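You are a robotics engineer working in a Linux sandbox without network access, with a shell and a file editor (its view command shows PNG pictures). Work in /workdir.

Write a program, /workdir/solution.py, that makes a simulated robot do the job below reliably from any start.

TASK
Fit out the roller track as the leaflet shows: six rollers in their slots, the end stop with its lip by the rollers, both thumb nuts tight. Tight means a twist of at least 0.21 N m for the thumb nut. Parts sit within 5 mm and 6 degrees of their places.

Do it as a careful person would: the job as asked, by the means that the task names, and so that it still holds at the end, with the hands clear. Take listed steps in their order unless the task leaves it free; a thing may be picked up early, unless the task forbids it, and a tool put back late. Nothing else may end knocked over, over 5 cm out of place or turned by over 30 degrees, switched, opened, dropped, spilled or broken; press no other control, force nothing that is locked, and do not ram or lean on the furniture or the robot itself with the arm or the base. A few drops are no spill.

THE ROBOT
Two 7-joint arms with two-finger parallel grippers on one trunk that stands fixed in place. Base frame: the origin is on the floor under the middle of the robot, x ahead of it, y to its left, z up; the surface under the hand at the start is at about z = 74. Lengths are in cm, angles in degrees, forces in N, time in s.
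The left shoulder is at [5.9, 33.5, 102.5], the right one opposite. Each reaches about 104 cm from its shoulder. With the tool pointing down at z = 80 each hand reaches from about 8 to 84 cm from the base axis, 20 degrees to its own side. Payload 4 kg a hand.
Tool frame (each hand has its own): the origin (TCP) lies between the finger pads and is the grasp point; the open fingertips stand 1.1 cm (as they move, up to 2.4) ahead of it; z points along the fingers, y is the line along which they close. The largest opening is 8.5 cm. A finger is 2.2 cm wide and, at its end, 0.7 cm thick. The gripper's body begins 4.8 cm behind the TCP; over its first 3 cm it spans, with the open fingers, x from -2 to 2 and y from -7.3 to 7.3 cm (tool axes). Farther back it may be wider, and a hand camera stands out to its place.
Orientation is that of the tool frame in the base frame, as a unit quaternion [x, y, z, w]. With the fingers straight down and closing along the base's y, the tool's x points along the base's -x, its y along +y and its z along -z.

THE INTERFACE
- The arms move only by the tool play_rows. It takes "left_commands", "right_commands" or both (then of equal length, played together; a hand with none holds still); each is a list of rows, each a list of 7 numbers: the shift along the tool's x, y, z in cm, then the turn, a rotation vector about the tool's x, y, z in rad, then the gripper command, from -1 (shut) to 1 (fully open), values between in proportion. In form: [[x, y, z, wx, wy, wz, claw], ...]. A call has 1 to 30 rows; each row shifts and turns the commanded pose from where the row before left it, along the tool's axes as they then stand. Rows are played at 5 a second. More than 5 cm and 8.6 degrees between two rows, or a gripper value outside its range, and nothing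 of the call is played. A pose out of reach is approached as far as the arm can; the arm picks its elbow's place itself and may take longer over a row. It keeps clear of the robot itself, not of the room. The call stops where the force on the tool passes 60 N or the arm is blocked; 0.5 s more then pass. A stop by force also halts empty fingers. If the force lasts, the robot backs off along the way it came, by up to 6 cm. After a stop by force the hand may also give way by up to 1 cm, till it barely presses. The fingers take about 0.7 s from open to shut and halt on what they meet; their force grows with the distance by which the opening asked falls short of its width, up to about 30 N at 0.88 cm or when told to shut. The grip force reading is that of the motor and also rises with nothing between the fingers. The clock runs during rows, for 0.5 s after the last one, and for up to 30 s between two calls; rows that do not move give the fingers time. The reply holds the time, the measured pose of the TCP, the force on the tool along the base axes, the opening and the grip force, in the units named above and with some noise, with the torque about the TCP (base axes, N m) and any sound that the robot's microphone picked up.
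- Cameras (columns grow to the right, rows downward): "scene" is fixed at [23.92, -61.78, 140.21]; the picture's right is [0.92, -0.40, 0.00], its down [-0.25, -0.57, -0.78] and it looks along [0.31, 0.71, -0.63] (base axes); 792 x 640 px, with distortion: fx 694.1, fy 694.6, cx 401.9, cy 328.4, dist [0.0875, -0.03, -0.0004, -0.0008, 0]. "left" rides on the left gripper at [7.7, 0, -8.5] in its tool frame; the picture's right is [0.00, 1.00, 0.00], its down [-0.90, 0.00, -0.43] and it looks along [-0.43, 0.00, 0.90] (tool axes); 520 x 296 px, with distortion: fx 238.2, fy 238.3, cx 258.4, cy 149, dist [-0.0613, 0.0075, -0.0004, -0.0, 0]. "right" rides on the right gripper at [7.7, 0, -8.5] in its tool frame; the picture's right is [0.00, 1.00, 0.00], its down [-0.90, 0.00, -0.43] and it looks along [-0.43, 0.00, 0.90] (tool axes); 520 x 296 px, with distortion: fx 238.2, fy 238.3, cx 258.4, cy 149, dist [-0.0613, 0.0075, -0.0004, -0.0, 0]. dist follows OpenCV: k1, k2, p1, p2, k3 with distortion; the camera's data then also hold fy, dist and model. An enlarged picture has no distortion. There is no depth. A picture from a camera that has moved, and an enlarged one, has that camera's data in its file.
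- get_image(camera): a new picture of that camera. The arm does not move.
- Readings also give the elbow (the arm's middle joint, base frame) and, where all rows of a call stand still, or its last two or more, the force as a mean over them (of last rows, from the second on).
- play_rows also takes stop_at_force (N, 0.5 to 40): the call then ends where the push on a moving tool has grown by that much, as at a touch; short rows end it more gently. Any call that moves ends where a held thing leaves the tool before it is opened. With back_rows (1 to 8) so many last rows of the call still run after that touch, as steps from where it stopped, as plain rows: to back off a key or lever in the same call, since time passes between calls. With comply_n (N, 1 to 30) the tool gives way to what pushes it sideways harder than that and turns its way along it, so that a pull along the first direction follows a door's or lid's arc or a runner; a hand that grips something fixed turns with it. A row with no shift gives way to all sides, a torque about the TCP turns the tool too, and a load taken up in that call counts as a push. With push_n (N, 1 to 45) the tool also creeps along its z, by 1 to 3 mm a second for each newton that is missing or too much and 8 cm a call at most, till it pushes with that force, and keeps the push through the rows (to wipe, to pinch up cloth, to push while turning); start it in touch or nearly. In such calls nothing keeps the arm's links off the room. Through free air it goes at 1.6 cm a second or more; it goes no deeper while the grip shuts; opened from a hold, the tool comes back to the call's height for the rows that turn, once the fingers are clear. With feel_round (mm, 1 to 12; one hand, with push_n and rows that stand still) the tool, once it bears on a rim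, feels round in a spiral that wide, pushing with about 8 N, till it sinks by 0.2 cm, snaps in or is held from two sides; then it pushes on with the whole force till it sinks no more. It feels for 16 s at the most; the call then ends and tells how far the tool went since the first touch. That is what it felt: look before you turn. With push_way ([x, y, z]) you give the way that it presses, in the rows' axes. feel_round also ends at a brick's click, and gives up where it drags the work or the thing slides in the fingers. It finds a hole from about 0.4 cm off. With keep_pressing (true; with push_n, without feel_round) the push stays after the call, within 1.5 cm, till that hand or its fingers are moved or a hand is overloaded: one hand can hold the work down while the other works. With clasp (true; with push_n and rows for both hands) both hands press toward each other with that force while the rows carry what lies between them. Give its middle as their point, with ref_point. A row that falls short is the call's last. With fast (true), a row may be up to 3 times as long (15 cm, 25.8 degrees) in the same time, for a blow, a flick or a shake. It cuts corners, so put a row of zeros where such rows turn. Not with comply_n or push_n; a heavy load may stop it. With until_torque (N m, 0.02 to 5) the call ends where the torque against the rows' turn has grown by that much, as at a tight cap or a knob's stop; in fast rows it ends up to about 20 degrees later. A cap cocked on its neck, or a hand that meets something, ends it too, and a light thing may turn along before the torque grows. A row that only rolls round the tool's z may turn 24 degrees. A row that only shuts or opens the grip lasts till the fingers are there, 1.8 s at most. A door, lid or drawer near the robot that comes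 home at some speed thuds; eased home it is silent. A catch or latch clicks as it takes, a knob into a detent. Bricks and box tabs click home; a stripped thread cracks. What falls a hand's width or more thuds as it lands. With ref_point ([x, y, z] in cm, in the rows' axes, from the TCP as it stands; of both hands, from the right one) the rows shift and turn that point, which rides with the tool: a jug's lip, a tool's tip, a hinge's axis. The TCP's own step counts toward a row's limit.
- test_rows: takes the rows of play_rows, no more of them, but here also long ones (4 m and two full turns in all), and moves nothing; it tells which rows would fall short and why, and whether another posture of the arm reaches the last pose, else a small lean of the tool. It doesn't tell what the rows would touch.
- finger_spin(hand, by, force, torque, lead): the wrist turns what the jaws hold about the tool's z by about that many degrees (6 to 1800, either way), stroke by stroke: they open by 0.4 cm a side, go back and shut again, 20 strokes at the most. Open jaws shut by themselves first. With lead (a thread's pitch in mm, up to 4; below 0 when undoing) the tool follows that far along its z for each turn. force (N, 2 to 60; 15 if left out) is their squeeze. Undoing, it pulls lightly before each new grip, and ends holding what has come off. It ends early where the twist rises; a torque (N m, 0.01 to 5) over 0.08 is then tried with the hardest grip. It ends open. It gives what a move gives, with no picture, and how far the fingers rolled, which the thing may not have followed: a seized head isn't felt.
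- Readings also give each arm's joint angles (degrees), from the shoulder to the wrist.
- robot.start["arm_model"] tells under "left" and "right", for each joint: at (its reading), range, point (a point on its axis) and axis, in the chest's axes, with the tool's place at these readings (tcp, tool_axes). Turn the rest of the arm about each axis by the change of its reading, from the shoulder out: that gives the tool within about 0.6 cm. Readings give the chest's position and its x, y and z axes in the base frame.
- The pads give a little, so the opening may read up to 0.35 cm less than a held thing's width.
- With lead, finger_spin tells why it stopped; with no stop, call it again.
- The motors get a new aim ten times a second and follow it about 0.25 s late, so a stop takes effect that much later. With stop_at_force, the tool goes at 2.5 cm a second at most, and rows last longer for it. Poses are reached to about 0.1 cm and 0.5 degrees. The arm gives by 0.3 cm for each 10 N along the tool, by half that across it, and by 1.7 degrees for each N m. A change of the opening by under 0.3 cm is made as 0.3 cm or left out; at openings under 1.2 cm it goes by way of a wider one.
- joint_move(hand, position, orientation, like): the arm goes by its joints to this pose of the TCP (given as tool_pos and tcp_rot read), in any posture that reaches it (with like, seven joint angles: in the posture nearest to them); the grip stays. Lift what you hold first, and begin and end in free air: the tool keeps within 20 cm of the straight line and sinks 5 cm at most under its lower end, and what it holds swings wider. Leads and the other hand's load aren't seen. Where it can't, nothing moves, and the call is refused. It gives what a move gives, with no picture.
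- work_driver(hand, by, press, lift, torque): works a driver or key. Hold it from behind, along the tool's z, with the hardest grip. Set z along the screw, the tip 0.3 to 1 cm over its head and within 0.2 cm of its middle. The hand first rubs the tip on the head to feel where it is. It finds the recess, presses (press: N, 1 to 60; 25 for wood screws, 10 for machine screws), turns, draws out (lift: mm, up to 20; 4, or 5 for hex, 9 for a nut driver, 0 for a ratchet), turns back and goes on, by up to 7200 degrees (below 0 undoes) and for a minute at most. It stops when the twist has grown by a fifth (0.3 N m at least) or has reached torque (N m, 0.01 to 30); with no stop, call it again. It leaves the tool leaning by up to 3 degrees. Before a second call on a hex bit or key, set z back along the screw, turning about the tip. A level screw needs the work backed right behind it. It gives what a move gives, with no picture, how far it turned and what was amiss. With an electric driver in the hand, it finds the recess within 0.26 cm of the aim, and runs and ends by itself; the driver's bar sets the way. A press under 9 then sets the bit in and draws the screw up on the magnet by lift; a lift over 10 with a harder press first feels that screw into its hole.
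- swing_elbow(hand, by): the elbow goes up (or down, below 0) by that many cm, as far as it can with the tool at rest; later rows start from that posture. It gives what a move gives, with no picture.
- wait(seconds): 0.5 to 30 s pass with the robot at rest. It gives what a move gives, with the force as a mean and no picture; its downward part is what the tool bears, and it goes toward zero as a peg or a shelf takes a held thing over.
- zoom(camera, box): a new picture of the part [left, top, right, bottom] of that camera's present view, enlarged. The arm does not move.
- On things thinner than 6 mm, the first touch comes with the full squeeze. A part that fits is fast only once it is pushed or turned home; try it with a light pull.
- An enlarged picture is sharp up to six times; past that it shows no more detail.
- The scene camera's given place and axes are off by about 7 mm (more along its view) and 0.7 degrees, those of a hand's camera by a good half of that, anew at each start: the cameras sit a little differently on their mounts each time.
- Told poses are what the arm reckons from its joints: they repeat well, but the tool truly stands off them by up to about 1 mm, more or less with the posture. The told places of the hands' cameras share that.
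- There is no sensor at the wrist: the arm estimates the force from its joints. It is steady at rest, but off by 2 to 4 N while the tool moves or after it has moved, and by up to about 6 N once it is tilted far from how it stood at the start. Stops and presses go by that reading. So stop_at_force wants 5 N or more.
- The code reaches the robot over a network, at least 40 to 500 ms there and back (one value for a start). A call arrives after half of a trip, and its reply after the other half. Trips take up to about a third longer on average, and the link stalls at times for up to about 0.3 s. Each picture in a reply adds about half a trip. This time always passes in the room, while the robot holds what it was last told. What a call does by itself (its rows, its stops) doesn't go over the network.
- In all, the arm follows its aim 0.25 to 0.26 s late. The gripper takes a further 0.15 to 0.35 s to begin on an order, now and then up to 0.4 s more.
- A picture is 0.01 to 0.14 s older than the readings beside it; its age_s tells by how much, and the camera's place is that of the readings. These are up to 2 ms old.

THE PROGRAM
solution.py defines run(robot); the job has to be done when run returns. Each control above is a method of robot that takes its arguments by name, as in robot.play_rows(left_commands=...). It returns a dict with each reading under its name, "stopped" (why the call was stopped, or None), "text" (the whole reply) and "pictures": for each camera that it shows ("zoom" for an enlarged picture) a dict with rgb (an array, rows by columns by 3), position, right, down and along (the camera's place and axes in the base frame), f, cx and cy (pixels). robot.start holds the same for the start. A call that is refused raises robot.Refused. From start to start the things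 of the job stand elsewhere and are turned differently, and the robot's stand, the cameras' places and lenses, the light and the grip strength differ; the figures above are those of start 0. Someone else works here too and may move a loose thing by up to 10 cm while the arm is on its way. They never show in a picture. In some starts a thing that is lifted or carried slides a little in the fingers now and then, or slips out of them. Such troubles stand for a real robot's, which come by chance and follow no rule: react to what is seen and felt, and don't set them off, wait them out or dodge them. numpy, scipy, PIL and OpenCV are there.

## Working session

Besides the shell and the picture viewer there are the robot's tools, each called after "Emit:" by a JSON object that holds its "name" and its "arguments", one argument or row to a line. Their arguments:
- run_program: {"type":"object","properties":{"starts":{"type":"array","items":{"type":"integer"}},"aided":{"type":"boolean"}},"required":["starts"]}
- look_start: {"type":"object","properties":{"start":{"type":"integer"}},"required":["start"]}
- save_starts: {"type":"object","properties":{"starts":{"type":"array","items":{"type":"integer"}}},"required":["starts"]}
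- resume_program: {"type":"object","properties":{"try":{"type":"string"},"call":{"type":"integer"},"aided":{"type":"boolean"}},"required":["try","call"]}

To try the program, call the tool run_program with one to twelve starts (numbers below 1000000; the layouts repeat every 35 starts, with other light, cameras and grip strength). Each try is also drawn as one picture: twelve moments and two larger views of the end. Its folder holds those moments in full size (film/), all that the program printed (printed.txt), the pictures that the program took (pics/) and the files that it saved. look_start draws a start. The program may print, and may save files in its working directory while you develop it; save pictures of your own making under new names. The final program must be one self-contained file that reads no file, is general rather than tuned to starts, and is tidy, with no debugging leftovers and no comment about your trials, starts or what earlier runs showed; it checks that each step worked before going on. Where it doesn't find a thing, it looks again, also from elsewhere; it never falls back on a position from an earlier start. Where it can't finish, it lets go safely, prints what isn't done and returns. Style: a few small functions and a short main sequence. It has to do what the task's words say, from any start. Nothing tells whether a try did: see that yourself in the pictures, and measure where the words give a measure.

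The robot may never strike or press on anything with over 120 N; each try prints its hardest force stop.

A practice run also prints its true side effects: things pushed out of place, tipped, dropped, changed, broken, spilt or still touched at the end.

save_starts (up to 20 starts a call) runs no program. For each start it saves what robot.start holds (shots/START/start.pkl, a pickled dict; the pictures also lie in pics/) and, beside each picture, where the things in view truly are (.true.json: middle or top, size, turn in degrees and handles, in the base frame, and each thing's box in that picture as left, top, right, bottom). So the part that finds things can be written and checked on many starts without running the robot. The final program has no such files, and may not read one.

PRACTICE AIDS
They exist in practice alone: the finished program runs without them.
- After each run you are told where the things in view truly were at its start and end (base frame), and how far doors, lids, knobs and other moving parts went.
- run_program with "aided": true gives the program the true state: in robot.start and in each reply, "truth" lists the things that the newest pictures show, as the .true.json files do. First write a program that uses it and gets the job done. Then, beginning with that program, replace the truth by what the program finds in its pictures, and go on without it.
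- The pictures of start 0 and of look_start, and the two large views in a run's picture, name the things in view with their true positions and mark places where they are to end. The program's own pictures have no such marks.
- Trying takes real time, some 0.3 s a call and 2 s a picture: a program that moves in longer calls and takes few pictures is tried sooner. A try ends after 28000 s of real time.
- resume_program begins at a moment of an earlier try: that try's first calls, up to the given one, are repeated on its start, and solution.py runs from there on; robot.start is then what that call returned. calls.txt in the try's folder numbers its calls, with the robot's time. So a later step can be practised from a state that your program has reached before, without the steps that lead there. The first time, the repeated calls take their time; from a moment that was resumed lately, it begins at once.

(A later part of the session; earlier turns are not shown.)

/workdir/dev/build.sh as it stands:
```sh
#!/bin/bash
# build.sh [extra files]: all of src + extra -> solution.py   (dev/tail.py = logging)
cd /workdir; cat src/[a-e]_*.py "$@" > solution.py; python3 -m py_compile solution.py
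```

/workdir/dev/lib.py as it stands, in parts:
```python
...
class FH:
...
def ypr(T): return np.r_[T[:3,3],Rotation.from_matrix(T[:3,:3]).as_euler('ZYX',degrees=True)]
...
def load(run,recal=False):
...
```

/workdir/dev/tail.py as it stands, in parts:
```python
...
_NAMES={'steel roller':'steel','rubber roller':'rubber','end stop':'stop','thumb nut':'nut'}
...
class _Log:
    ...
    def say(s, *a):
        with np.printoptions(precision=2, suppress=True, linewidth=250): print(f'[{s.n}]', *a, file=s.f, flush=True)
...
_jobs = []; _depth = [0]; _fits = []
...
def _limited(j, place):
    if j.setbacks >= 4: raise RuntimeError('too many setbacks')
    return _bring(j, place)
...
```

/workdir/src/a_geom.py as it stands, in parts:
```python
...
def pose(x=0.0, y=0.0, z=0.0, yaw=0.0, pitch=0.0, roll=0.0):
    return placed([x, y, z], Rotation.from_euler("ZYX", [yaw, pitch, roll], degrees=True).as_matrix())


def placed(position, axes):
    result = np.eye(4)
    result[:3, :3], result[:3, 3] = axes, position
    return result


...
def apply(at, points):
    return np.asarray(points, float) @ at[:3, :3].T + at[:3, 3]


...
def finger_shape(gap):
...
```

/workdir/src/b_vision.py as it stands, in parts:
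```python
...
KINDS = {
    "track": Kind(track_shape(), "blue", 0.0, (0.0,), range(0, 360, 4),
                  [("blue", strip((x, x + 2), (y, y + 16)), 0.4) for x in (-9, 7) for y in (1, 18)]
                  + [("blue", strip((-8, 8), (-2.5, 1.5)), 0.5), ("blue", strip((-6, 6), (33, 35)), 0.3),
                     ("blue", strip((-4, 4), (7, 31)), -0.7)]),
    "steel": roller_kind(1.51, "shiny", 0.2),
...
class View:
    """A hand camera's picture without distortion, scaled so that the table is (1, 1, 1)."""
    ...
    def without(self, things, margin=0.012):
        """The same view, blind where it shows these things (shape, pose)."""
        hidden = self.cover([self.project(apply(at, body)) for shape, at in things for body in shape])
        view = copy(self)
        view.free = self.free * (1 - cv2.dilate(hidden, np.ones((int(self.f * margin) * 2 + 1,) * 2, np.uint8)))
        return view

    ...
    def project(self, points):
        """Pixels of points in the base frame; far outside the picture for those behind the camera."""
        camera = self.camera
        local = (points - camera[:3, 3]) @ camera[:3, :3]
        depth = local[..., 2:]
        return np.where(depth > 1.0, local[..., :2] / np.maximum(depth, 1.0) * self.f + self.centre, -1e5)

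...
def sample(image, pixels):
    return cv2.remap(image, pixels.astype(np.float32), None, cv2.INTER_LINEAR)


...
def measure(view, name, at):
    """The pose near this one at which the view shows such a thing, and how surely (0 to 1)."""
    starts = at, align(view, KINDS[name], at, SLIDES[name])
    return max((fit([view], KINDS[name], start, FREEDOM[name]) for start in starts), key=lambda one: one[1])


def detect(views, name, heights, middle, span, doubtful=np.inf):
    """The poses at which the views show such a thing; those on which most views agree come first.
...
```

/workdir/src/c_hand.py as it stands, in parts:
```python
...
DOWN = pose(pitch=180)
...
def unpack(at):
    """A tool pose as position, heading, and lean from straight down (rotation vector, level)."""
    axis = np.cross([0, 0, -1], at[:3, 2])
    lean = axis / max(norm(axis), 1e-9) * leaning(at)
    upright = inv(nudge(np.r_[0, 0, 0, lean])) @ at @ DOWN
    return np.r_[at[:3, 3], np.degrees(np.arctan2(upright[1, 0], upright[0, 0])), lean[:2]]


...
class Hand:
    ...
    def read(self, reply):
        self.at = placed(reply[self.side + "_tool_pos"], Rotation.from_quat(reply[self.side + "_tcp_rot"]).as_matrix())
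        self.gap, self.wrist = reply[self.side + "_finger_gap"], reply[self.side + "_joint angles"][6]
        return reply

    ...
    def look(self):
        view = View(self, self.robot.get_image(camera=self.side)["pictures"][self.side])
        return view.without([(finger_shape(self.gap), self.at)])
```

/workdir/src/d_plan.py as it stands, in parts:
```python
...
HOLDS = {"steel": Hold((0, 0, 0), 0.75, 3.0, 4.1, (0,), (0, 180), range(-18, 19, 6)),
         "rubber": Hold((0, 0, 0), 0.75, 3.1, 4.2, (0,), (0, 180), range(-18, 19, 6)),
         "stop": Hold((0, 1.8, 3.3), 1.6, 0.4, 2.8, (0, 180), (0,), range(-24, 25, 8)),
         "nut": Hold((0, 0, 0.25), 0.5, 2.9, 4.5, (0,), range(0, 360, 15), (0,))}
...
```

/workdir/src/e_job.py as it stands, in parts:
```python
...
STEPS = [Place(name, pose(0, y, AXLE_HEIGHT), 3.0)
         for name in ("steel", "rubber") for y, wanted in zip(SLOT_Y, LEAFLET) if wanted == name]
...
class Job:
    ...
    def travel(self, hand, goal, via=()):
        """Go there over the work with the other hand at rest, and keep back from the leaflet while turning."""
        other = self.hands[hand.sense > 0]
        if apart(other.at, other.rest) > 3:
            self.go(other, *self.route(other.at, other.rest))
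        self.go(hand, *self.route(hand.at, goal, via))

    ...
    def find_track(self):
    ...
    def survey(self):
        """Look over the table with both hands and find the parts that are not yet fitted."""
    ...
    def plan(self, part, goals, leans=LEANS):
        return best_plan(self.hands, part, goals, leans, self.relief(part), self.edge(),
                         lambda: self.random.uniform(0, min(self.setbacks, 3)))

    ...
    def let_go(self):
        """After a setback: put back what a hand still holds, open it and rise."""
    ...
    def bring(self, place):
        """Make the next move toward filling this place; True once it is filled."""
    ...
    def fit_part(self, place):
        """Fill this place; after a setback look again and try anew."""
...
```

View /workdir/runs/022_start135/film.png

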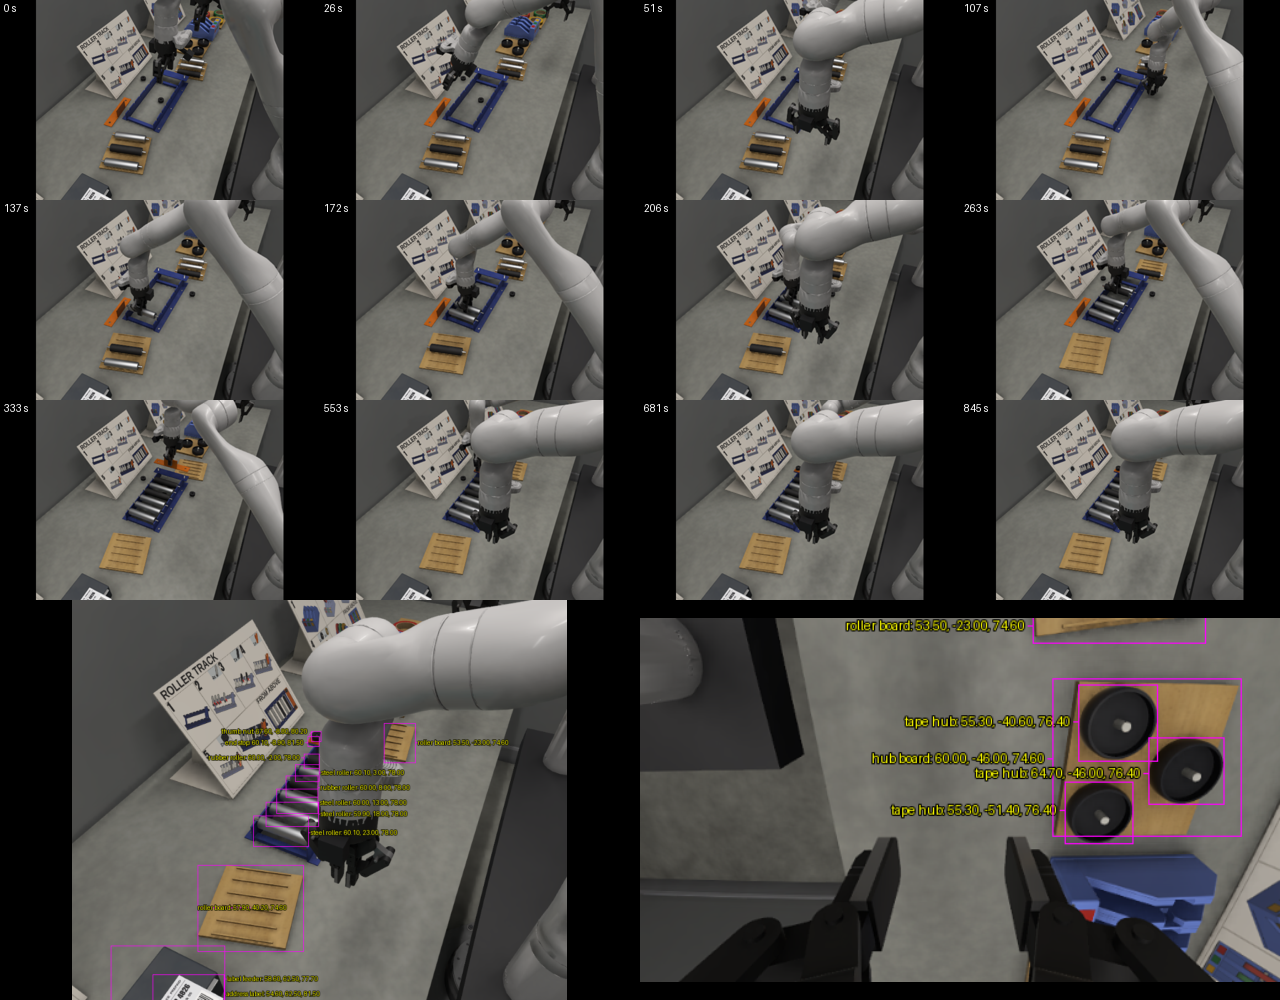

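```bash
cd /workdir; ls runs/022_start135 runs/022_start135/film; ls runs/022_start135/pics | tail -5; tail -30 runs/022_start135/calls.txt | cut -c1-250; cat dev/mo.py
```

```text
runs/022_start135:
calls.txt
film
film.png
pics
printed.txt
solution.py

runs/022_start135/film:
00_0s.png
01_26s.png
02_51s.png
03_107s.png
04_137s.png
05_172s.png
06_206s.png
07_263s.png
08_333s.png
09_553s.png
10_681s.png
11_845s.png
265_right.png
267_right.json
267_right.png
285_right.json
285_right.png
218 612.1 s play_rows
219 612.2 s get_image
220 613.4 s play_rows
221 614.4 s play_rows
222 616.1 s play_rows
223 616.2 s get_image
224 618.2 s play_rows
225 620.4 s play_rows
226 620.5 s get_image
227 622.0 s play_rows
228 624.0 s play_rows
229 624.1 s get_image
230 627.6 s play_rows
231 627.6 s get_image
232 629.3 s play_rows
233 630.9 s play_rows
234 680.8 s finger_spin
235 686.1 s play_rows
236 736.6 s finger_spin
237 742.0 s play_rows
238 792.4 s finger_spin
239 797.8 s play_rows
240 810.1 s finger_spin
241 822.7 s finger_spin
242 835.1 s finger_spin
243 836.1 s play_rows
244 838.2 s play_rows
245 838.3 s get_image
246 843.0 s play_rows
247 845.0 s play_rows
import sys,cv2,numpy as np
# usage: mo.py out cols scale files...
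out,cols,sc=sys.argv[1],int(sys.argv[2]),float(sys.argv[3])
ims=[]
for f in sys.argv[4:]:
    im=cv2.imread(f)
    im=cv2.resize(im,None,fx=sc,fy=sc,interpolation=cv2.INTER_AREA if sc<1 else cv2.INTER_CUBIC)
    cv2.putText(im,'/'.join(f.split('/')[-3:]).replace('/pics','').replace('.png',''),(3,14),0,.45,(0,255,255),1)
    ims.append(im)
H=max(i.shape[0] for i in ims);W=max(i.shape[1] for i in ims)
ims=[np.pad(i,((0,H-i.shape[0]),(0,W-i.shape[1]),(0,0))) for i in ims]
while len(ims)%cols: ims.append(ims[0]*0)
cv2.imwrite(out,np.vstack([np.hstack(ims[i:i+cols]) for i in range(0,len(ims),cols)]))
```

```bash
cd /workdir; fs=""; for s in 130 131 132 133 134 135 136 137 138 139 140 141; do fs="$fs $(ls runs/022_start$s/pics/*.png | tail -1)"; done; python3 dev/mo.py dev/a.png 3 0.9 $fs; cat runs/022_start138/printed.txt runs/022_start139/printed.txt
```

```text
stop: the part is not where it was
steel: the hand was stopped on its way
```

View /workdir/dev/a.png

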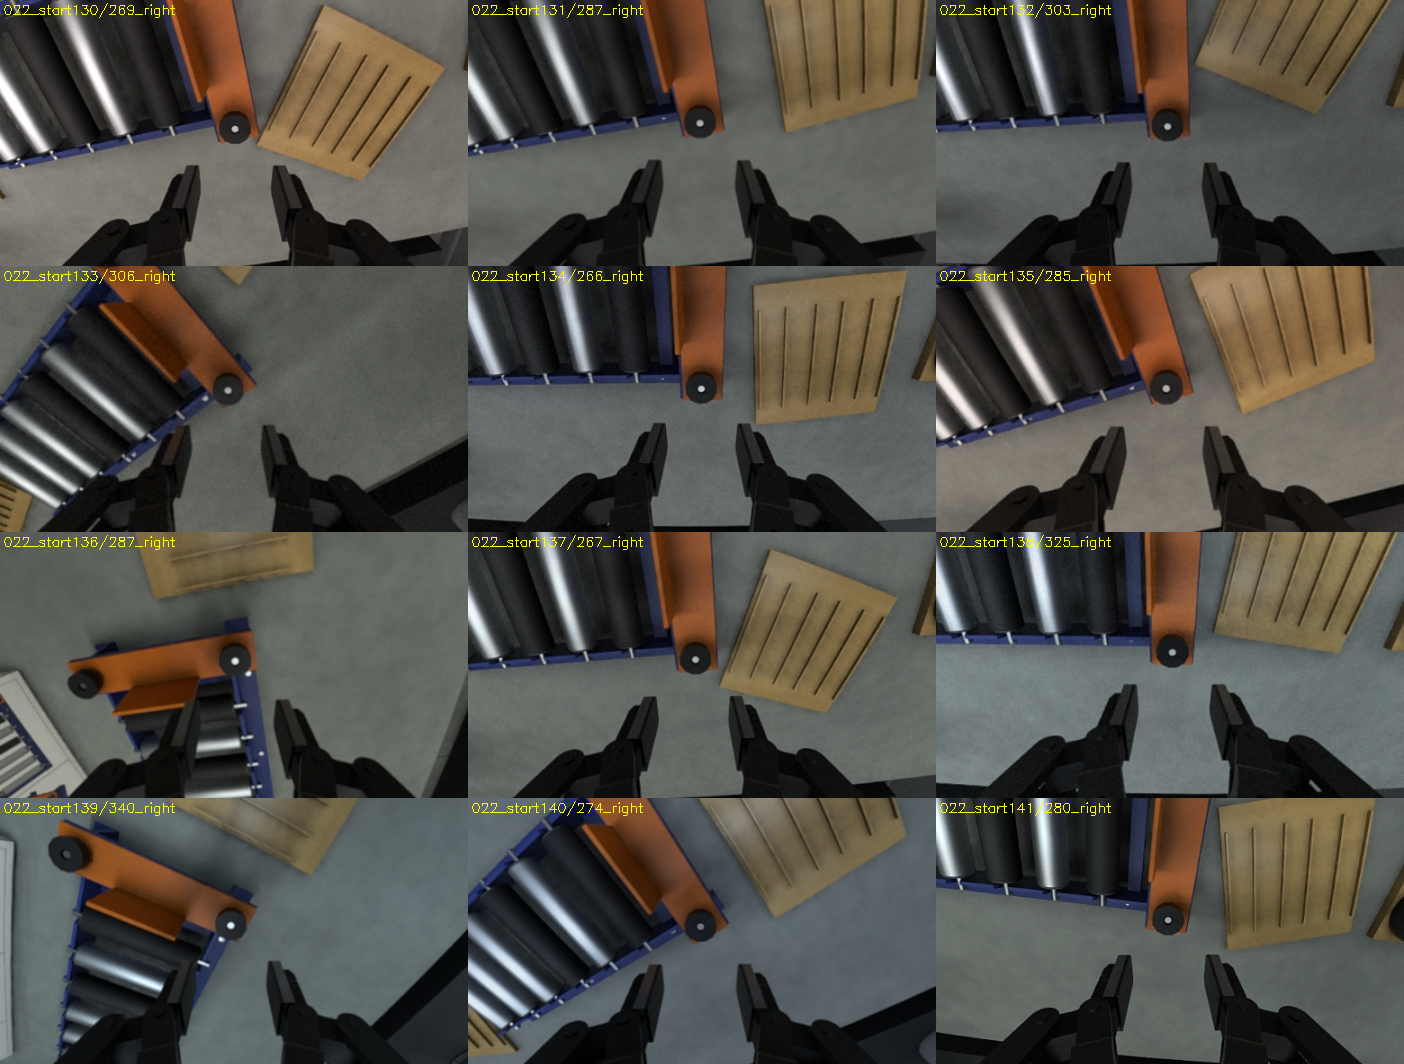

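```bash
cd /workdir; ls runs/022_start140/pics/*.png | tail -9 | xargs -n1 basename | tr '\n' ' '; echo; ls runs/022_start138/pics/*.png | xargs -n1 basename | tr '\n' ' '; echo; ls runs/022_start139/pics/*.png | xargs -n1 basename | tr '\n' ' '; echo; head -100 runs/022_start139/calls.txt | awk '{printf "%s:%s:%s  ", $1,$2,substr($4,1,1)}'; cat runs/022_start139/pics/$(ls runs/022_start139/pics | sed -n 9p)
```

```text
223_right.png 226_right.png 242_right.png 245_right.png 247_right.png 251_right.png 253_right.png 259_right.png 274_right.png 
000_left.png 000_right.png 000_scene.png 004_left.png 008_left.png 011_left.png 013_left.png 016_left.png 018_left.png 023_right.png 026_right.png 028_right.png 031_right.png 033_right.png 039_left.png 041_left.png 046_left.png 049_left.png 056_left.png 060_left.png 064_left.png 066_left.png 071_left.png 073_left.png 080_left.png 084_left.png 087_left.png 090_left.png 095_left.png 097_left.png 102_left.png 105_left.png 110_right.png 112_right.png 117_right.png 119_right.png 123_right.png 126_right.png 129_right.png 132_right.png 136_right.png 138_right.png 145_right.png 148_right.png 153_left.png 155_left.png 160_left.png 162_left.png 169_left.png 172_left.png 177_right.png 179_right.png 183_right.png 185_right.png 191_right.png 194_right.png 199_left.png 204_left.png 206_left.png 209_left.png 211_left.png 213_left.png 217_right.png 220_right.png 222_right.png 224_right.png 226_right.png 231_left.png 233_left.png 238_left.png 240_left.png 246_left.png 249_left.png 254_right.png 256_right.png 260_right.png 262_right.png 268_right.png 284_right.png 287_right.png 289_right.png 293_right.png 295_right.png 299_right.png 302_right.png 306_right.png 308_right.png 325_right.png 
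000_left.png 000_right.png 000_scene.png 004_left.png 008_left.png 011_left.png 013_left.png 016_left.png 018_left.png 023_right.png 026_right.png 028_right.png 031_right.png 033_right.png 039_left.png 041_left.png 050_left.png 053_left.png 055_left.png 058_left.png 060_left.png 065_right.png 068_right.png 070_right.png 073_right.png 075_right.png 080_left.png 083_left.png 087_left.png 089_left.png 094_left.png 097_left.png 101_left.png 103_left.png 107_left.png 110_left.png 116_left.png 119_left.png 123_left.png 125_left.png 130_left.png 132_left.png 137_left.png 140_left.png 145_right.png 147_right.png 152_right.png 154_right.png 160_right.png 164_right.png 167_right.png 169_right.png 174_right.png 176_right.png 181_right.png 184_right.png 189_left.png 191_left.png 195_left.png 197_left.png 203_left.png 206_left.png 211_right.png 213_right.png 217_right.png 219_right.png 224_right.png 228_right.png 231_right.png 233_right.png 237_right.png 240_right.png 245_right.png 248_right.png 251_right.png 253_right.png 258_right.png 260_right.png 267_right.png 271_right.png 274_right.png 276_right.png 294_right.png 297_right.png 299_right.png 303_right.png 305_right.png 311_right.png 314_right.png 317_right.png 320_right.png 340_right.png 
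1:4.2:p  2:6.7:p  3:6.8:g  4:13.0:p  5:15.1:p  6:15.2:g  7:19.0:p  8:19.0:g  9:22.2:p  10:22.3:g  11:27.1:p  12:27.1:g  13:29.9:p  14:30.0:g  15:31.0:p  16:35.2:p  17:39.3:p  18:39.4:g  19:43.2:p  20:43.2:g  21:46.4:p  22:46.5:g  23:51.3:p  24:51.3:g  25:54.1:p  26:54.2:g  27:85.8:p  28:90.5:p  29:94.3:p  30:94.4:g  31:97.9:p  32:98.0:g  33:99.5:p  34:101.1:p  35:102.5:p  36:103.9:p  37:105.8:p  38:109.6:p  39:109.6:g  40:113.4:p  41:113.5:g  42:116.7:p  43:116.7:g  44:121.5:p  45:121.6:g  46:124.4:p  47:124.4:g  48:125.4:p  49:129.6:p  50:133.7:p  51:133.8:g  52:137.5:p  53:137.6:g  54:140.8:p  55:140.8:g  56:145.6:p  57:145.7:g  58:148.5:p  59:148.5:g  60:180.3:p  61:185.0:p  62:188.6:p  63:188.6:g  64:192.1:p  65:192.2:g  66:193.7:p  67:195.3:p  68:198.2:p  69:198.3:g  70:201.4:p  71:201.4:g  72:202.6:p  73:203.6:p  74:205.3:p  75:205.3:g  76:207.3:p  77:209.5:p  78:209.5:g  79:211.9:p  80:215.7:p  81:215.8:g  82:219.4:p  83:219.4:g  84:221.0:p  85:222.4:p  86:225.1:p  87:225.2:g  88:227.6:p  89:227.7:g  90:228.8:p  91:229.8:p  92:230.7:p  93:231.7:p  94:235.3:p  95:235.3:g  96:236.9:p  97:239.1:p  98:239.1:g  99:241.1:p  100:244.2:p  {"position": [42.52, 11.16, 108.44], "right": [-0.2626, 0.9649, 0.0028], "down": [0.872, 0.236, 0.4289], "along": [0.4133, 0.1151, -0.9033], "f": 238.2, "cx": 258.4, "cy": 149.0, "fy": 238.3, "dist": [-0.0613, 0.0075, -0.0004, -0.0, 0], "model": "radial", "age_s": 0.021}
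```

```bash
cd /workdir; R=runs/022_start; python3 dev/mo.py dev/a.png 3 0.9 ${R}140/pics/242_right.png ${R}138/pics/199_left.png ${R}138/pics/231_left.png ${R}139/pics/039_left.png ${R}139/pics/041_left.png ${R}139/pics/080_left.png  ${R}139/pics/083_left.png ${R}139/pics/087_left.png ${R}139/pics/089_left.png; cat dev/resume.py; cat dev/lg.sh
```

```text
"""resume.py RUN NFITTED [extra.py]: solution.py that goes on with a job calibrated as in RUN"""
import sys,pickle,glob,subprocess
d=pickle.load(open(glob.glob(f'/workdir/runs/{sys.argv[1]}*/log.pkl')[0],'rb'))['hands']
code=f'''
_H={ {k:[x.tolist() for x in v] for k,v in d.items()} }
_init0 = Job.__init__
def _init(j, robot):
    _init0(j, robot)
    for h in j.hands:
        h.mount, h.white, j.track = (np.array(x) for x in _H[h.side]); h.white = h.white.astype(np.float32)
        h.claw = -1.0 if robot.start[h.side + '_finger_force'] > 10 else h.gap / 4.25 - 1; h.took_at = h.at
    j.views = [None]
    j.fitted = [Part(p.name, raised(j.track @ p.at, -.7 * (p.name == 'nut'))) for p in STEPS[:{sys.argv[2]}]]
Job.__init__ = _init
def run(robot):
    job = Job(robot)
    try:
        for place in STEPS[len(job.fitted):][:COUNT]: job.fit_part(place)
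    except Setback as why: print('Not done', why)
COUNT = 9
'''
open('/workdir/dev/_r.py','w').write(code)
subprocess.run(['/workdir/dev/build.sh','dev/_r.py',*sys.argv[3:],'dev/tail.py'])
#!/bin/bash
# lg.sh run [from [to]] : compact log without moves ; MOV=1 shows moves
f=$(ls -d /workdir/runs/$1*/log.txt | head -1)
awk -v a=${2:-0} -v b=${3:-99999} -v m=${MOV:-0} '{n=substr($1,2)+0} n>=a && n<=b && (m || $2!=">" || /stopped|finger/)' $f | sed -E "s/ +/ /g; s/\[ /[/g; s/ \]/]/g; s/stopped in row/row/; s/the force on the tool changed by as much as/F/; s/'stop_at_force'/saf/; s/-0\. /0 /g; s/([ [-])0\./\1./g" | cut -c1-${W:-210}
```

View /workdir/dev/a.png

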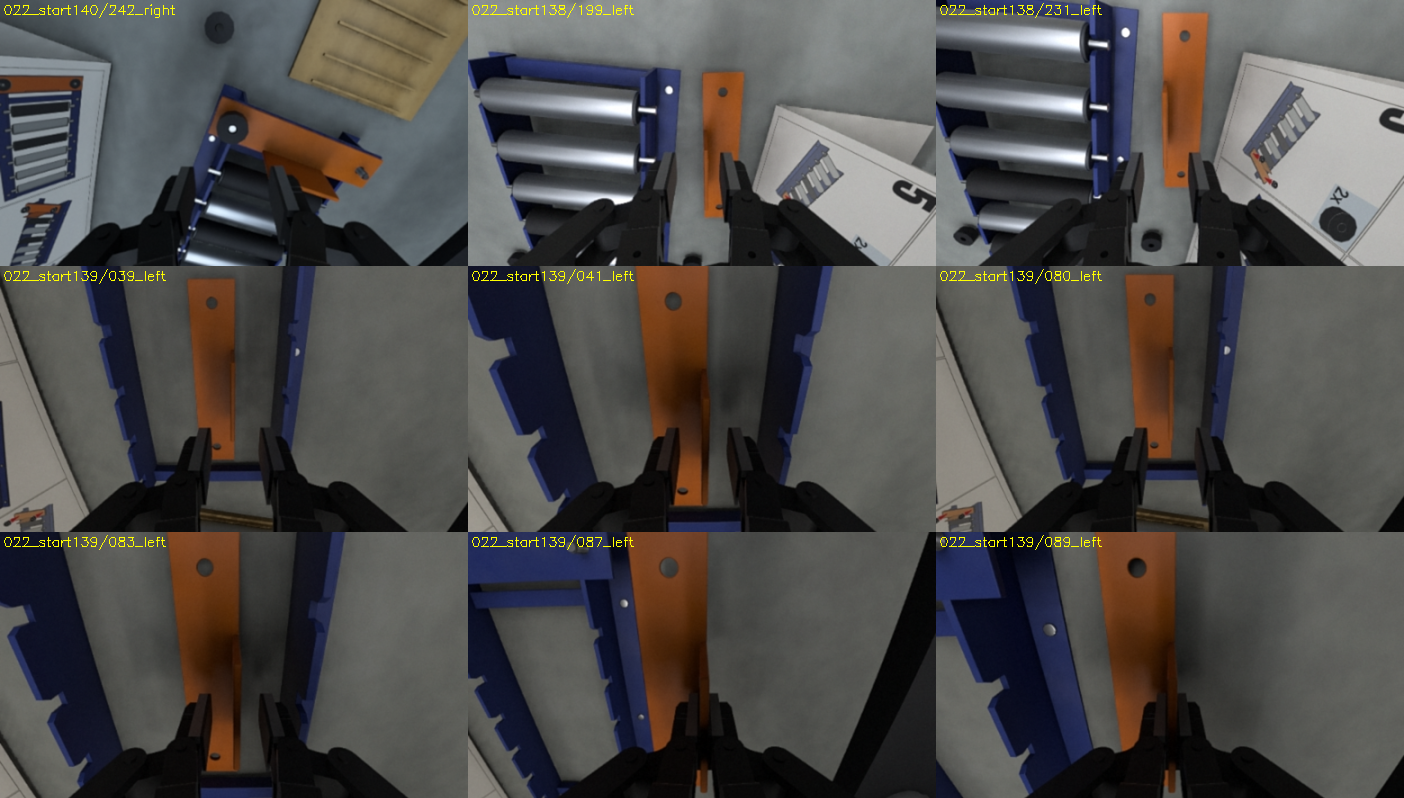

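```bash
cd /workdir; cat > solution.py <<'E'
def run(robot):
    print(robot.start['text'][:900])
E
```

```text
(no output)
```

Emit:
{"name": "resume_program", "arguments": {
  "try": "022_start139",
  "call": 35
}}

```text
start 139: the program ran to its end; ended at 103 s after 0 calls; force stops 0; side effects: none; picture: runs/023_start139/film.png
truly, at the start (base frame, cm): steel roller middle [54.2, -24.0, 76.3], turned 90.0 degrees; steel roller middle [60.8, 47.4, 76.3], turned 77.0 degrees; steel roller middle [54.2, -30.2, 76.3], turned 90.0 degrees; rubber roller middle [59.3, 41.4, 76.3], turned 77.0 degrees; steel roller middle [57.9, 35.4, 76.3], turned 77.0 degrees; rubber roller middle [54.2, -17.8, 76.3], turned 90.0 degrees; end stop middle [59.2, 13.8, 76.5], turned 0.0 degrees; thumb nut middle [73.9, -5.2, 74.8], turned -23.0 degrees; thumb nut middle [75.0, -14.0, 74.8], turned -43.0 degrees; roller board middle [59.3, 41.4, 74.6], turned -103.0 degrees; roller board middle [54.2, -24.0, 74.6], turned -90.0 degrees; tape hub middle [55.3, -40.6, 76.4], turned 90.0 degrees; roller track leaflet middle [87.7, 15.8, 87.3], turned -91.0 degrees
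truly, at the end (base frame, cm): steel roller middle [54.2, -24.0, 76.3], turned 90.0 degrees; steel roller middle [60.8, 47.4, 76.3], turned 77.0 degrees; steel roller middle [54.2, -30.2, 76.3], turned 90.0 degrees; rubber roller middle [59.3, 41.4, 76.3], turned 77.0 degrees; steel roller middle [57.9, 35.4, 76.3], turned 77.0 degrees; rubber roller middle [54.2, -17.8, 76.3], turned 90.0 degrees; end stop middle [58.4, 13.8, 76.5], turned 0.0 degrees; thumb nut middle [73.9, -5.2, 74.8], turned -23.0 degrees; thumb nut middle [75.0, -14.0, 74.8], turned -43.0 degrees; tape hub middle [55.3, -40.6, 76.4], turned 90.0 degrees; tape hub middle [55.3, -51.4, 76.4], turned 90.0 degrees; roller track leaflet middle [87.7, 15.8, 87.3], turned -91.0 degrees; roller board middle [59.3, 41.4, 74.6], turned -103.0 degrees; hub board middle [60.0, -46.0, 74.6], turned -90.0 degrees; roller board middle [54.2, -24.0, 74.6], turned -90.0 degrees; tape hub middle [64.7, -46.0, 76.4], turned 90.0 degrees
clock: 102.5
left_tool_pos: [55.97, 12.66, 88.54]
left_tcp_rot: [-0.706, 0.708, -0.001, 0.002]
left_force: [1.5, 0.2, -0.3]
left_ft_torque: [-0.35, 0.0, 0.18]
left_finger_gap: 0.0
left_finger_force: 21.5
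left_joint angles: [3.1, 44.3, -35.2, 79.6, 26.8, 64.3, 47.9]
left_elbow: [35.1, 32.11, 132.8]
right_tool_pos: [37.91, -41.89, 100.0]
right_tcp_rot: [0.709, 0.705, -0.001, 0.0]
right_force: [2.3, 0.2, 0.4]
right_ft_torque: [0.07, 0.39, -0.01]
right_finger_gap: 8.53
right_finger_force: 0.1
right_joint angles: [-60.7, 11.8, -52.8, 107.5, 10.4, 65.8, 93.8]
right_elbow: [9.3, -40.4, 143.8]
left joints allow a turn about the tool's z of: [150.0, -280.0]
chest position: [0.0, 0.0, 102.51]
chest axes: [[1.0, 0.0, 0.0], [0.0, 1.0, 0.0], [0.0, 0.0, 1.0]]
stopped in row 5 (left hand): the held thing left the tool; the commanded pose is now the measured one
```

```bash
cd /workdir; cp dev/clean_v1.py solution.py; cat dev/lib.py; cat dev/t33.py
```

```text
import pickle,json,time,sys
import glob
exec(''.join(open(f).read() for f in sorted(glob.glob('/workdir/src/[a-e]_*.py'))))
np.set_printoptions(precision=2,suppress=True,linewidth=200)
class FH:
    def __init__(s,at,gap=8.5): s.at=at;s.gap=gap;s.white=None;s.mount=np.eye(4);s.calibrated=False
def start_views(s):
    d=pickle.load(open(f'/workdir/shots/{s}/start.pkl','rb'))
    return [View(FH(placed(d[h+'_tool_pos'],Rotation.from_quat(d[h+'_tcp_rot']).as_matrix())),d['pictures'][h]) for h in('left','right')]
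def truth(s):
    T={}
    for c in ['scene','left','right']:
        for t in json.load(open(f'/workdir/shots/{s}/pics/000_{c}.true.json'))['things']: T[(t['name'],tuple(t['centre']))]=t
    return list(T.values())
def ypr(T): return np.r_[T[:3,3],Rotation.from_matrix(T[:3,:3]).as_euler('ZYX',degrees=True)]
def draw(v,items=(),k=2,gain=110):
    im=cv2.resize(np.clip(v.rgb[:,:,::-1]*gain+(1-v.free[...,None])*[0,0,40],0,255).astype('u1'),None,fx=k,fy=k,interpolation=cv2.INTER_CUBIC)
    for shape,at,col in items:
        for p in outline(v,shape if isinstance(shape,Kind) else Kind(shape,'x'),at)[1]: cv2.circle(im,tuple(np.round((p+.5)*k-.5).astype(int).tolist()),0,col,-1)
    return im
def grid(ims,cols,out='/workdir/dev/a.png'):
    H=max(i.shape[0] for i in ims);W=max(i.shape[1] for i in ims)
    ims=[np.pad(i,((0,H-i.shape[0]),(0,W-i.shape[1]),(0,0))) for i in ims]
    while len(ims)%cols: ims.append(ims[0]*0)
    cv2.imwrite(out,np.vstack([np.hstack(ims[i:i+cols]) for i in range(0,len(ims),cols)]))
def load(run,recal=False):
    d=pickle.load(open(glob.glob(f'/workdir/runs/{run}*/log.pkl')[0],'rb'));out={};H={}
    for p in d['pics']:
        c=p['camera'];pic=dict(p['picture']);pic['rgb']=cv2.imdecode(pic['rgb'],1)
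        if c=='scene': continue
        st=p['state']
        if c not in H:
            H[c]=h=FH(None);h.mount,h.white,h.track=d['hands'][c];h.side=c
        h=H[c];h.at=placed(st[c+'_tool_pos'],Rotation.from_quat(st[c+'_tcp_rot']).as_matrix());h.gap=st[c+'_finger_gap']
        v=View(h,pic).without([(finger_shape(h.gap),h.at)]);v.truth=p['truth'];v.n=p['n'];v.gap=h.gap;v.zoom='dist' not in pic;out[p['n']]=v
    if recal:
        for c,h in H.items(): calibrate([v for n,v in out.items() if v.hand is h and v.gap>8.45 and 3<n<=28],pose(*h.track[:2,3],74))
    return out
def true_track(V):
    T=next(iter(V.values())).hand.track; return pose(round(T[0,3]/5)*5,round((T[1,3]+8.8)/5)*5-8.8,74)
NAMES={'steel roller':'steel','rubber roller':'rubber','end stop':'stop','thumb nut':'nut'}
def true_parts(v):
    o=[]
    for t in v.truth or []:
        k=NAMES.get(t['name'])
        if k: o.append((k,pose(*np.subtract(t['centre'],[0,0,2.5 if k=='stop' else 0]),t['yaw']+(90 if k=='stop' else -90))))
    return o
# full pictures with true outlines
exec(open('/workdir/dev/lib.py').read())
ims=[]
for a in sys.argv[1:]:
    run,ns=a.split(':');V=load(run)
    for n in map(int,ns.split(',')):
        v=V[min(V,key=lambda k:abs(k-n))]
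        im=draw(v,[(KINDS[k],at,(0,255,0)) for k,at in true_parts(v) if apart(at,v.tool)<11],1.5,170)
        cv2.putText(im,f'{run[-2:]} {v.n}',(5,20),0,.7,(0,255,255),2);ims.append(im)
grid(ims,2)
```

```bash
cd /workdir; cat > dev/t54.py <<'E'
exec(open('/workdir/dev/lib.py').read())
def raw(run,name,gap,white=None):
    j=json.load(open(f'/workdir/runs/{run}/pics/{name}.json')); j['rgb']=cv2.imread(f'/workdir/runs/{run}/pics/{name}.png')[:,:,::-1]
    cam=placed(j['position'],np.c_[j['right'],j['down'],j['along']])
    m=placed([7.7,0,-8.5],np.array([[0,1,0],[-.9026,0,-.4305],[-.4305,0,.9026]]).T)
    h=FH(cam@inv(m),gap); h.white=white
    return View(h,j).without([(finger_shape(gap),h.at)])
if __name__=='__main__':
    ims=[]
    T=pose(73.4,21.9,74,7+90)
    for n in ('199_left','231_left'):
        v=raw('022_start138',n,2.8); at,sh=measure(v,'stop',T)
        print(n,unpack(v.tool),ypr(at),sh,sample(v.free, v.project(apply(at, np.vstack(KINDS['stop'].shape)))[None]).mean())
E
python3 dev/t54.py
```

```text
199_left [ 71.77  21.76  86.13 -83.52   0.     0.  ] [74.31 19.26 73.96 97.58  0.02 -0.02] 0.4789473684210526 0.875
231_left [ 73.2   16.71  86.21 -82.73  -0.33   0.23] [73.83 21.96 74.01 97.38  0.01 -0.  ] 0.5032258064516129 0.6875
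```

```bash
cd /workdir; cat > dev/t55.py <<'E'
__name__='x'
exec(open('/workdir/dev/t54.py').read())
import os
for f in sorted(glob.glob('/workdir/runs/022_start138/pics/*.png')):
    n=os.path.basename(f)[:-4]
    if 'scene' in n or not(int(n[:3]) in (8,11,16,153,160,162,169,172,199,204,206,211,231)): continue
    v=raw('022_start138',n,8.5 if int(n[:3])<35 or 200<int(n[:3])<230 else 2.8)
    print(n,[ypr(a)[:4].round(1) for a in detect([v],'stop',[0],(74,20),(10,20))])
E
python3 dev/t55.py
```

```text
008_left [array([72.8, 21.3, 74. , 94.6])]
011_left []
016_left [array([73.7, 21.9, 73.9, 96.7])]
153_left []
160_left []
162_left []
169_left []
172_left []
199_left [array([74.6, 16.9, 73.9, 97.6])]
204_left [array([74.1, 16.6, 74. , 97. ])]
206_left []
211_left [array([75.1, 17. , 73.9, 97.4])]
231_left [array([74.6, 16.7, 73.9, 97.5])]
```

```bash
cd /workdir; grep -l "left the tool" runs/*/log.txt; for f in $(grep -l "left the tool" runs/*/log.txt); do echo $f; grep -B3 "left the tool" $f | cut -c1-260; done
```

```text
runs/008_start45/log.txt
runs/015_start85/log.txt
runs/008_start45/log.txt
[53] measure nut [63.25 -0.53 74.74 -0.    0.    0.  ] sh 0.67 [0.67 0.67] ERR [-0.05  0.07 -0.06] 0.0 true [63.3, -0.6, 74.8] tilt 0
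[54]   > play_r r 4 {'stop_at_force': 10} t=137.1 [  63.33   -0.52   77.02 -179.89   -0.11   -0.11] gap 4.53 F [1.5, 1.9, 3.4] Tz 0.25 q7 -27.5 
[55]   > play_r r 2  t=138.7 [  63.3    -0.5    76.84 -179.89    0.11    0.  ] gap 3.0 F [-0.1, 1.0, 0.1] Tz 0.07 q7 -27.3 
[56]   > play_r r 22  t=141.1 [  56.23   -2.04   88.5  -153.29    0.14   -0.09] gap 0.0 F [0.3, 1.6, 0.1] Tz 0.15 q7 -5.9 {'stopped': 'stopped in row 9 (right hand): the held thing left the tool; the commanded pose is now the measured one', 'heard': 'thud', 's
runs/015_start85/log.txt
[275]   > play_r l 4 {'stop_at_force': 10} t=782.0 [ 74.96  11.98  76.95 119.77  -7.7   -4.82] gap 4.41 F [-0.5, 1.5, -0.1] Tz -0.13 q7 44.0 
[276]   > play_r l 2  t=783.6 [ 74.97  11.98  76.94 119.77  -7.7   -4.82] gap 2.93 F [-0.5, 1.5, 0.0] Tz -0.13 q7 44.0 
[276] gripping nut gap 2.93 ERR [-0.02  0.01 -0.12] 0.0 true [75.1, 11.7, 74.8] tilt 0
[277]   > play_r l 19  t=786.8 [ 70.37  -4.74  88.47 149.89  -4.67  -7.65] gap 0.0 F [-1.4, 2.3, -1.3] Tz -0.01 q7 -0.8 {'stopped': 'stopped in row 12 (left hand): the held thing left the tool; the commanded pose is now the measured one', 'stopped in row 12 (l
```

```bash
cd /workdir; cat > dev/chaos.py <<'E'

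# ---- dev: deliberate drops in the carry (own gripper opens), to study landings and the recovery
DROPS = dict(stop=0, nut=0)
_rng = np.random.default_rng(int(__import__('time').time() * 1000) % 100000)
_armed = [None]
_play0 = Hand.play
def _play(hand, rows, **options):
    if _armed[0] and hand.claw == -1 and len(rows) >= 8 and not options:
        name, _armed[0] = _armed[0], None
        k = int(_rng.integers(2, min(len(rows) - 3, 14)))
        wide = (HOLDS[name].width + 1.2) / 4.25 - 1
        _play0(hand, rows[:k] + [r[:6] + [wide] for r in rows[k:k + 4]])
        reply = dict(_play0(hand, [[0] * 6 + [-1]] * 3)); reply['stopped'] = 'dropped'
        LOG.say('DROP', name, 'row', k, 'of', len(rows), 'hand', apply(inv(_jobs[0].track), hand.at[:3, 3]))
        return reply
    return _play0(hand, rows, **options)
Hand.play = _play
_set_down0 = Job.set_down
def _set_down(job, plan, place):
    if DROPS.get(plan.part.name, 0) > 0 and place:
        DROPS[plan.part.name] -= 1; _armed[0] = plan.part.name
    try: return _set_down0(job, plan, place)
    finally: _armed[0] = None
Job.set_down = _set_down
def truths(job, name, since):
    found = {}
    for p in LOG.pics:
        for t in p['truth'] or []:
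            if p['n'] > since and _NAMES.get(t['name']) == name: found[tuple(np.round(t['centre']))] = t
    return list(found.values())
E
cat > dev/e_drop1.py <<'E'

def run(robot):
    job = Job(robot); job.find_track()
    for place in STEPS[:6]: job.fit_part(place)
    if _rng.random() < 0.4: job.fit_part(STEPS[6])
    for place in STEPS[len(job.fitted):]:
        for k in range(6):
            DROPS[place.name] = 1
            try:
                while not job.bring(place): pass
                break
            except Setback as why:
                job.let_go(); n = LOG.n; job.survey()
                ts = truths(job, place.name, n)
                LOG.say('LANDED', place.name, *[f"{apply(inv(job.track), t['centre']).round(1)} yaw {t['yaw']} tilt {t['tilt']};" for t in ts])
                bad = [t for t in ts if t['tilt'] > 8]
                fresh = [t for t in bad if not any(norm(np.subtract(t['centre'], c)) < 1 for c in BAD)]
                for t in fresh:
                    BAD.append(t['centre']); hand = min(job.hands, key=lambda h: norm(h.shoulder - t['centre']))
                    for yaw in (60, 120, 180):
                        job.travel(hand, pose(*t['centre'][:2], 74 + 14.5, yaw * hand.sense) @ DOWN); hand.look()
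                job.loose = [p for p in job.loose if not any(norm(p.at[:2, 3] - c[:2]) < 4 for c in BAD)]
                if fresh or not any(p.name == place.name for p in job.loose): break
BAD = []
E
dev/build.sh dev/chaos.py dev/e_drop1.py dev/tail.py; sed -i 's/if j.setbacks >= 4: raise/if j.setbacks >= 40: raise/' solution.py; python3 - <<'E'
import json;print(json.load(open('/workdir/shots/0/pics/000_scene.true.json'))['things'][6:9])
E
```

```text
[{'name': 'end stop', 'centre': [75.1, 16.8, 76.5], 'size': [4.0, 19.0, 5.0], 'yaw': 13.0, 'tilt': 0, 'foot_top_z': [74.0, 79.0], 'box': [453, 257, 553, 324]}, {'name': 'thumb nut', 'centre': [58.0, 11.9, 74.8], 'size': [3.0, 3.0, 1.6], 'yaw': -157.0, 'tilt': 0, 'foot_top_z': [74.0, 75.6], 'box': [406, 320, 426, 337]}, {'name': 'thumb nut', 'centre': [72.0, -16.2, 74.8], 'size': [3.0, 3.0, 1.6], 'yaw': -47.0, 'tilt': 0, 'foot_top_z': [74.0, 75.6], 'box': [600, 419, 627, 443]}]
```

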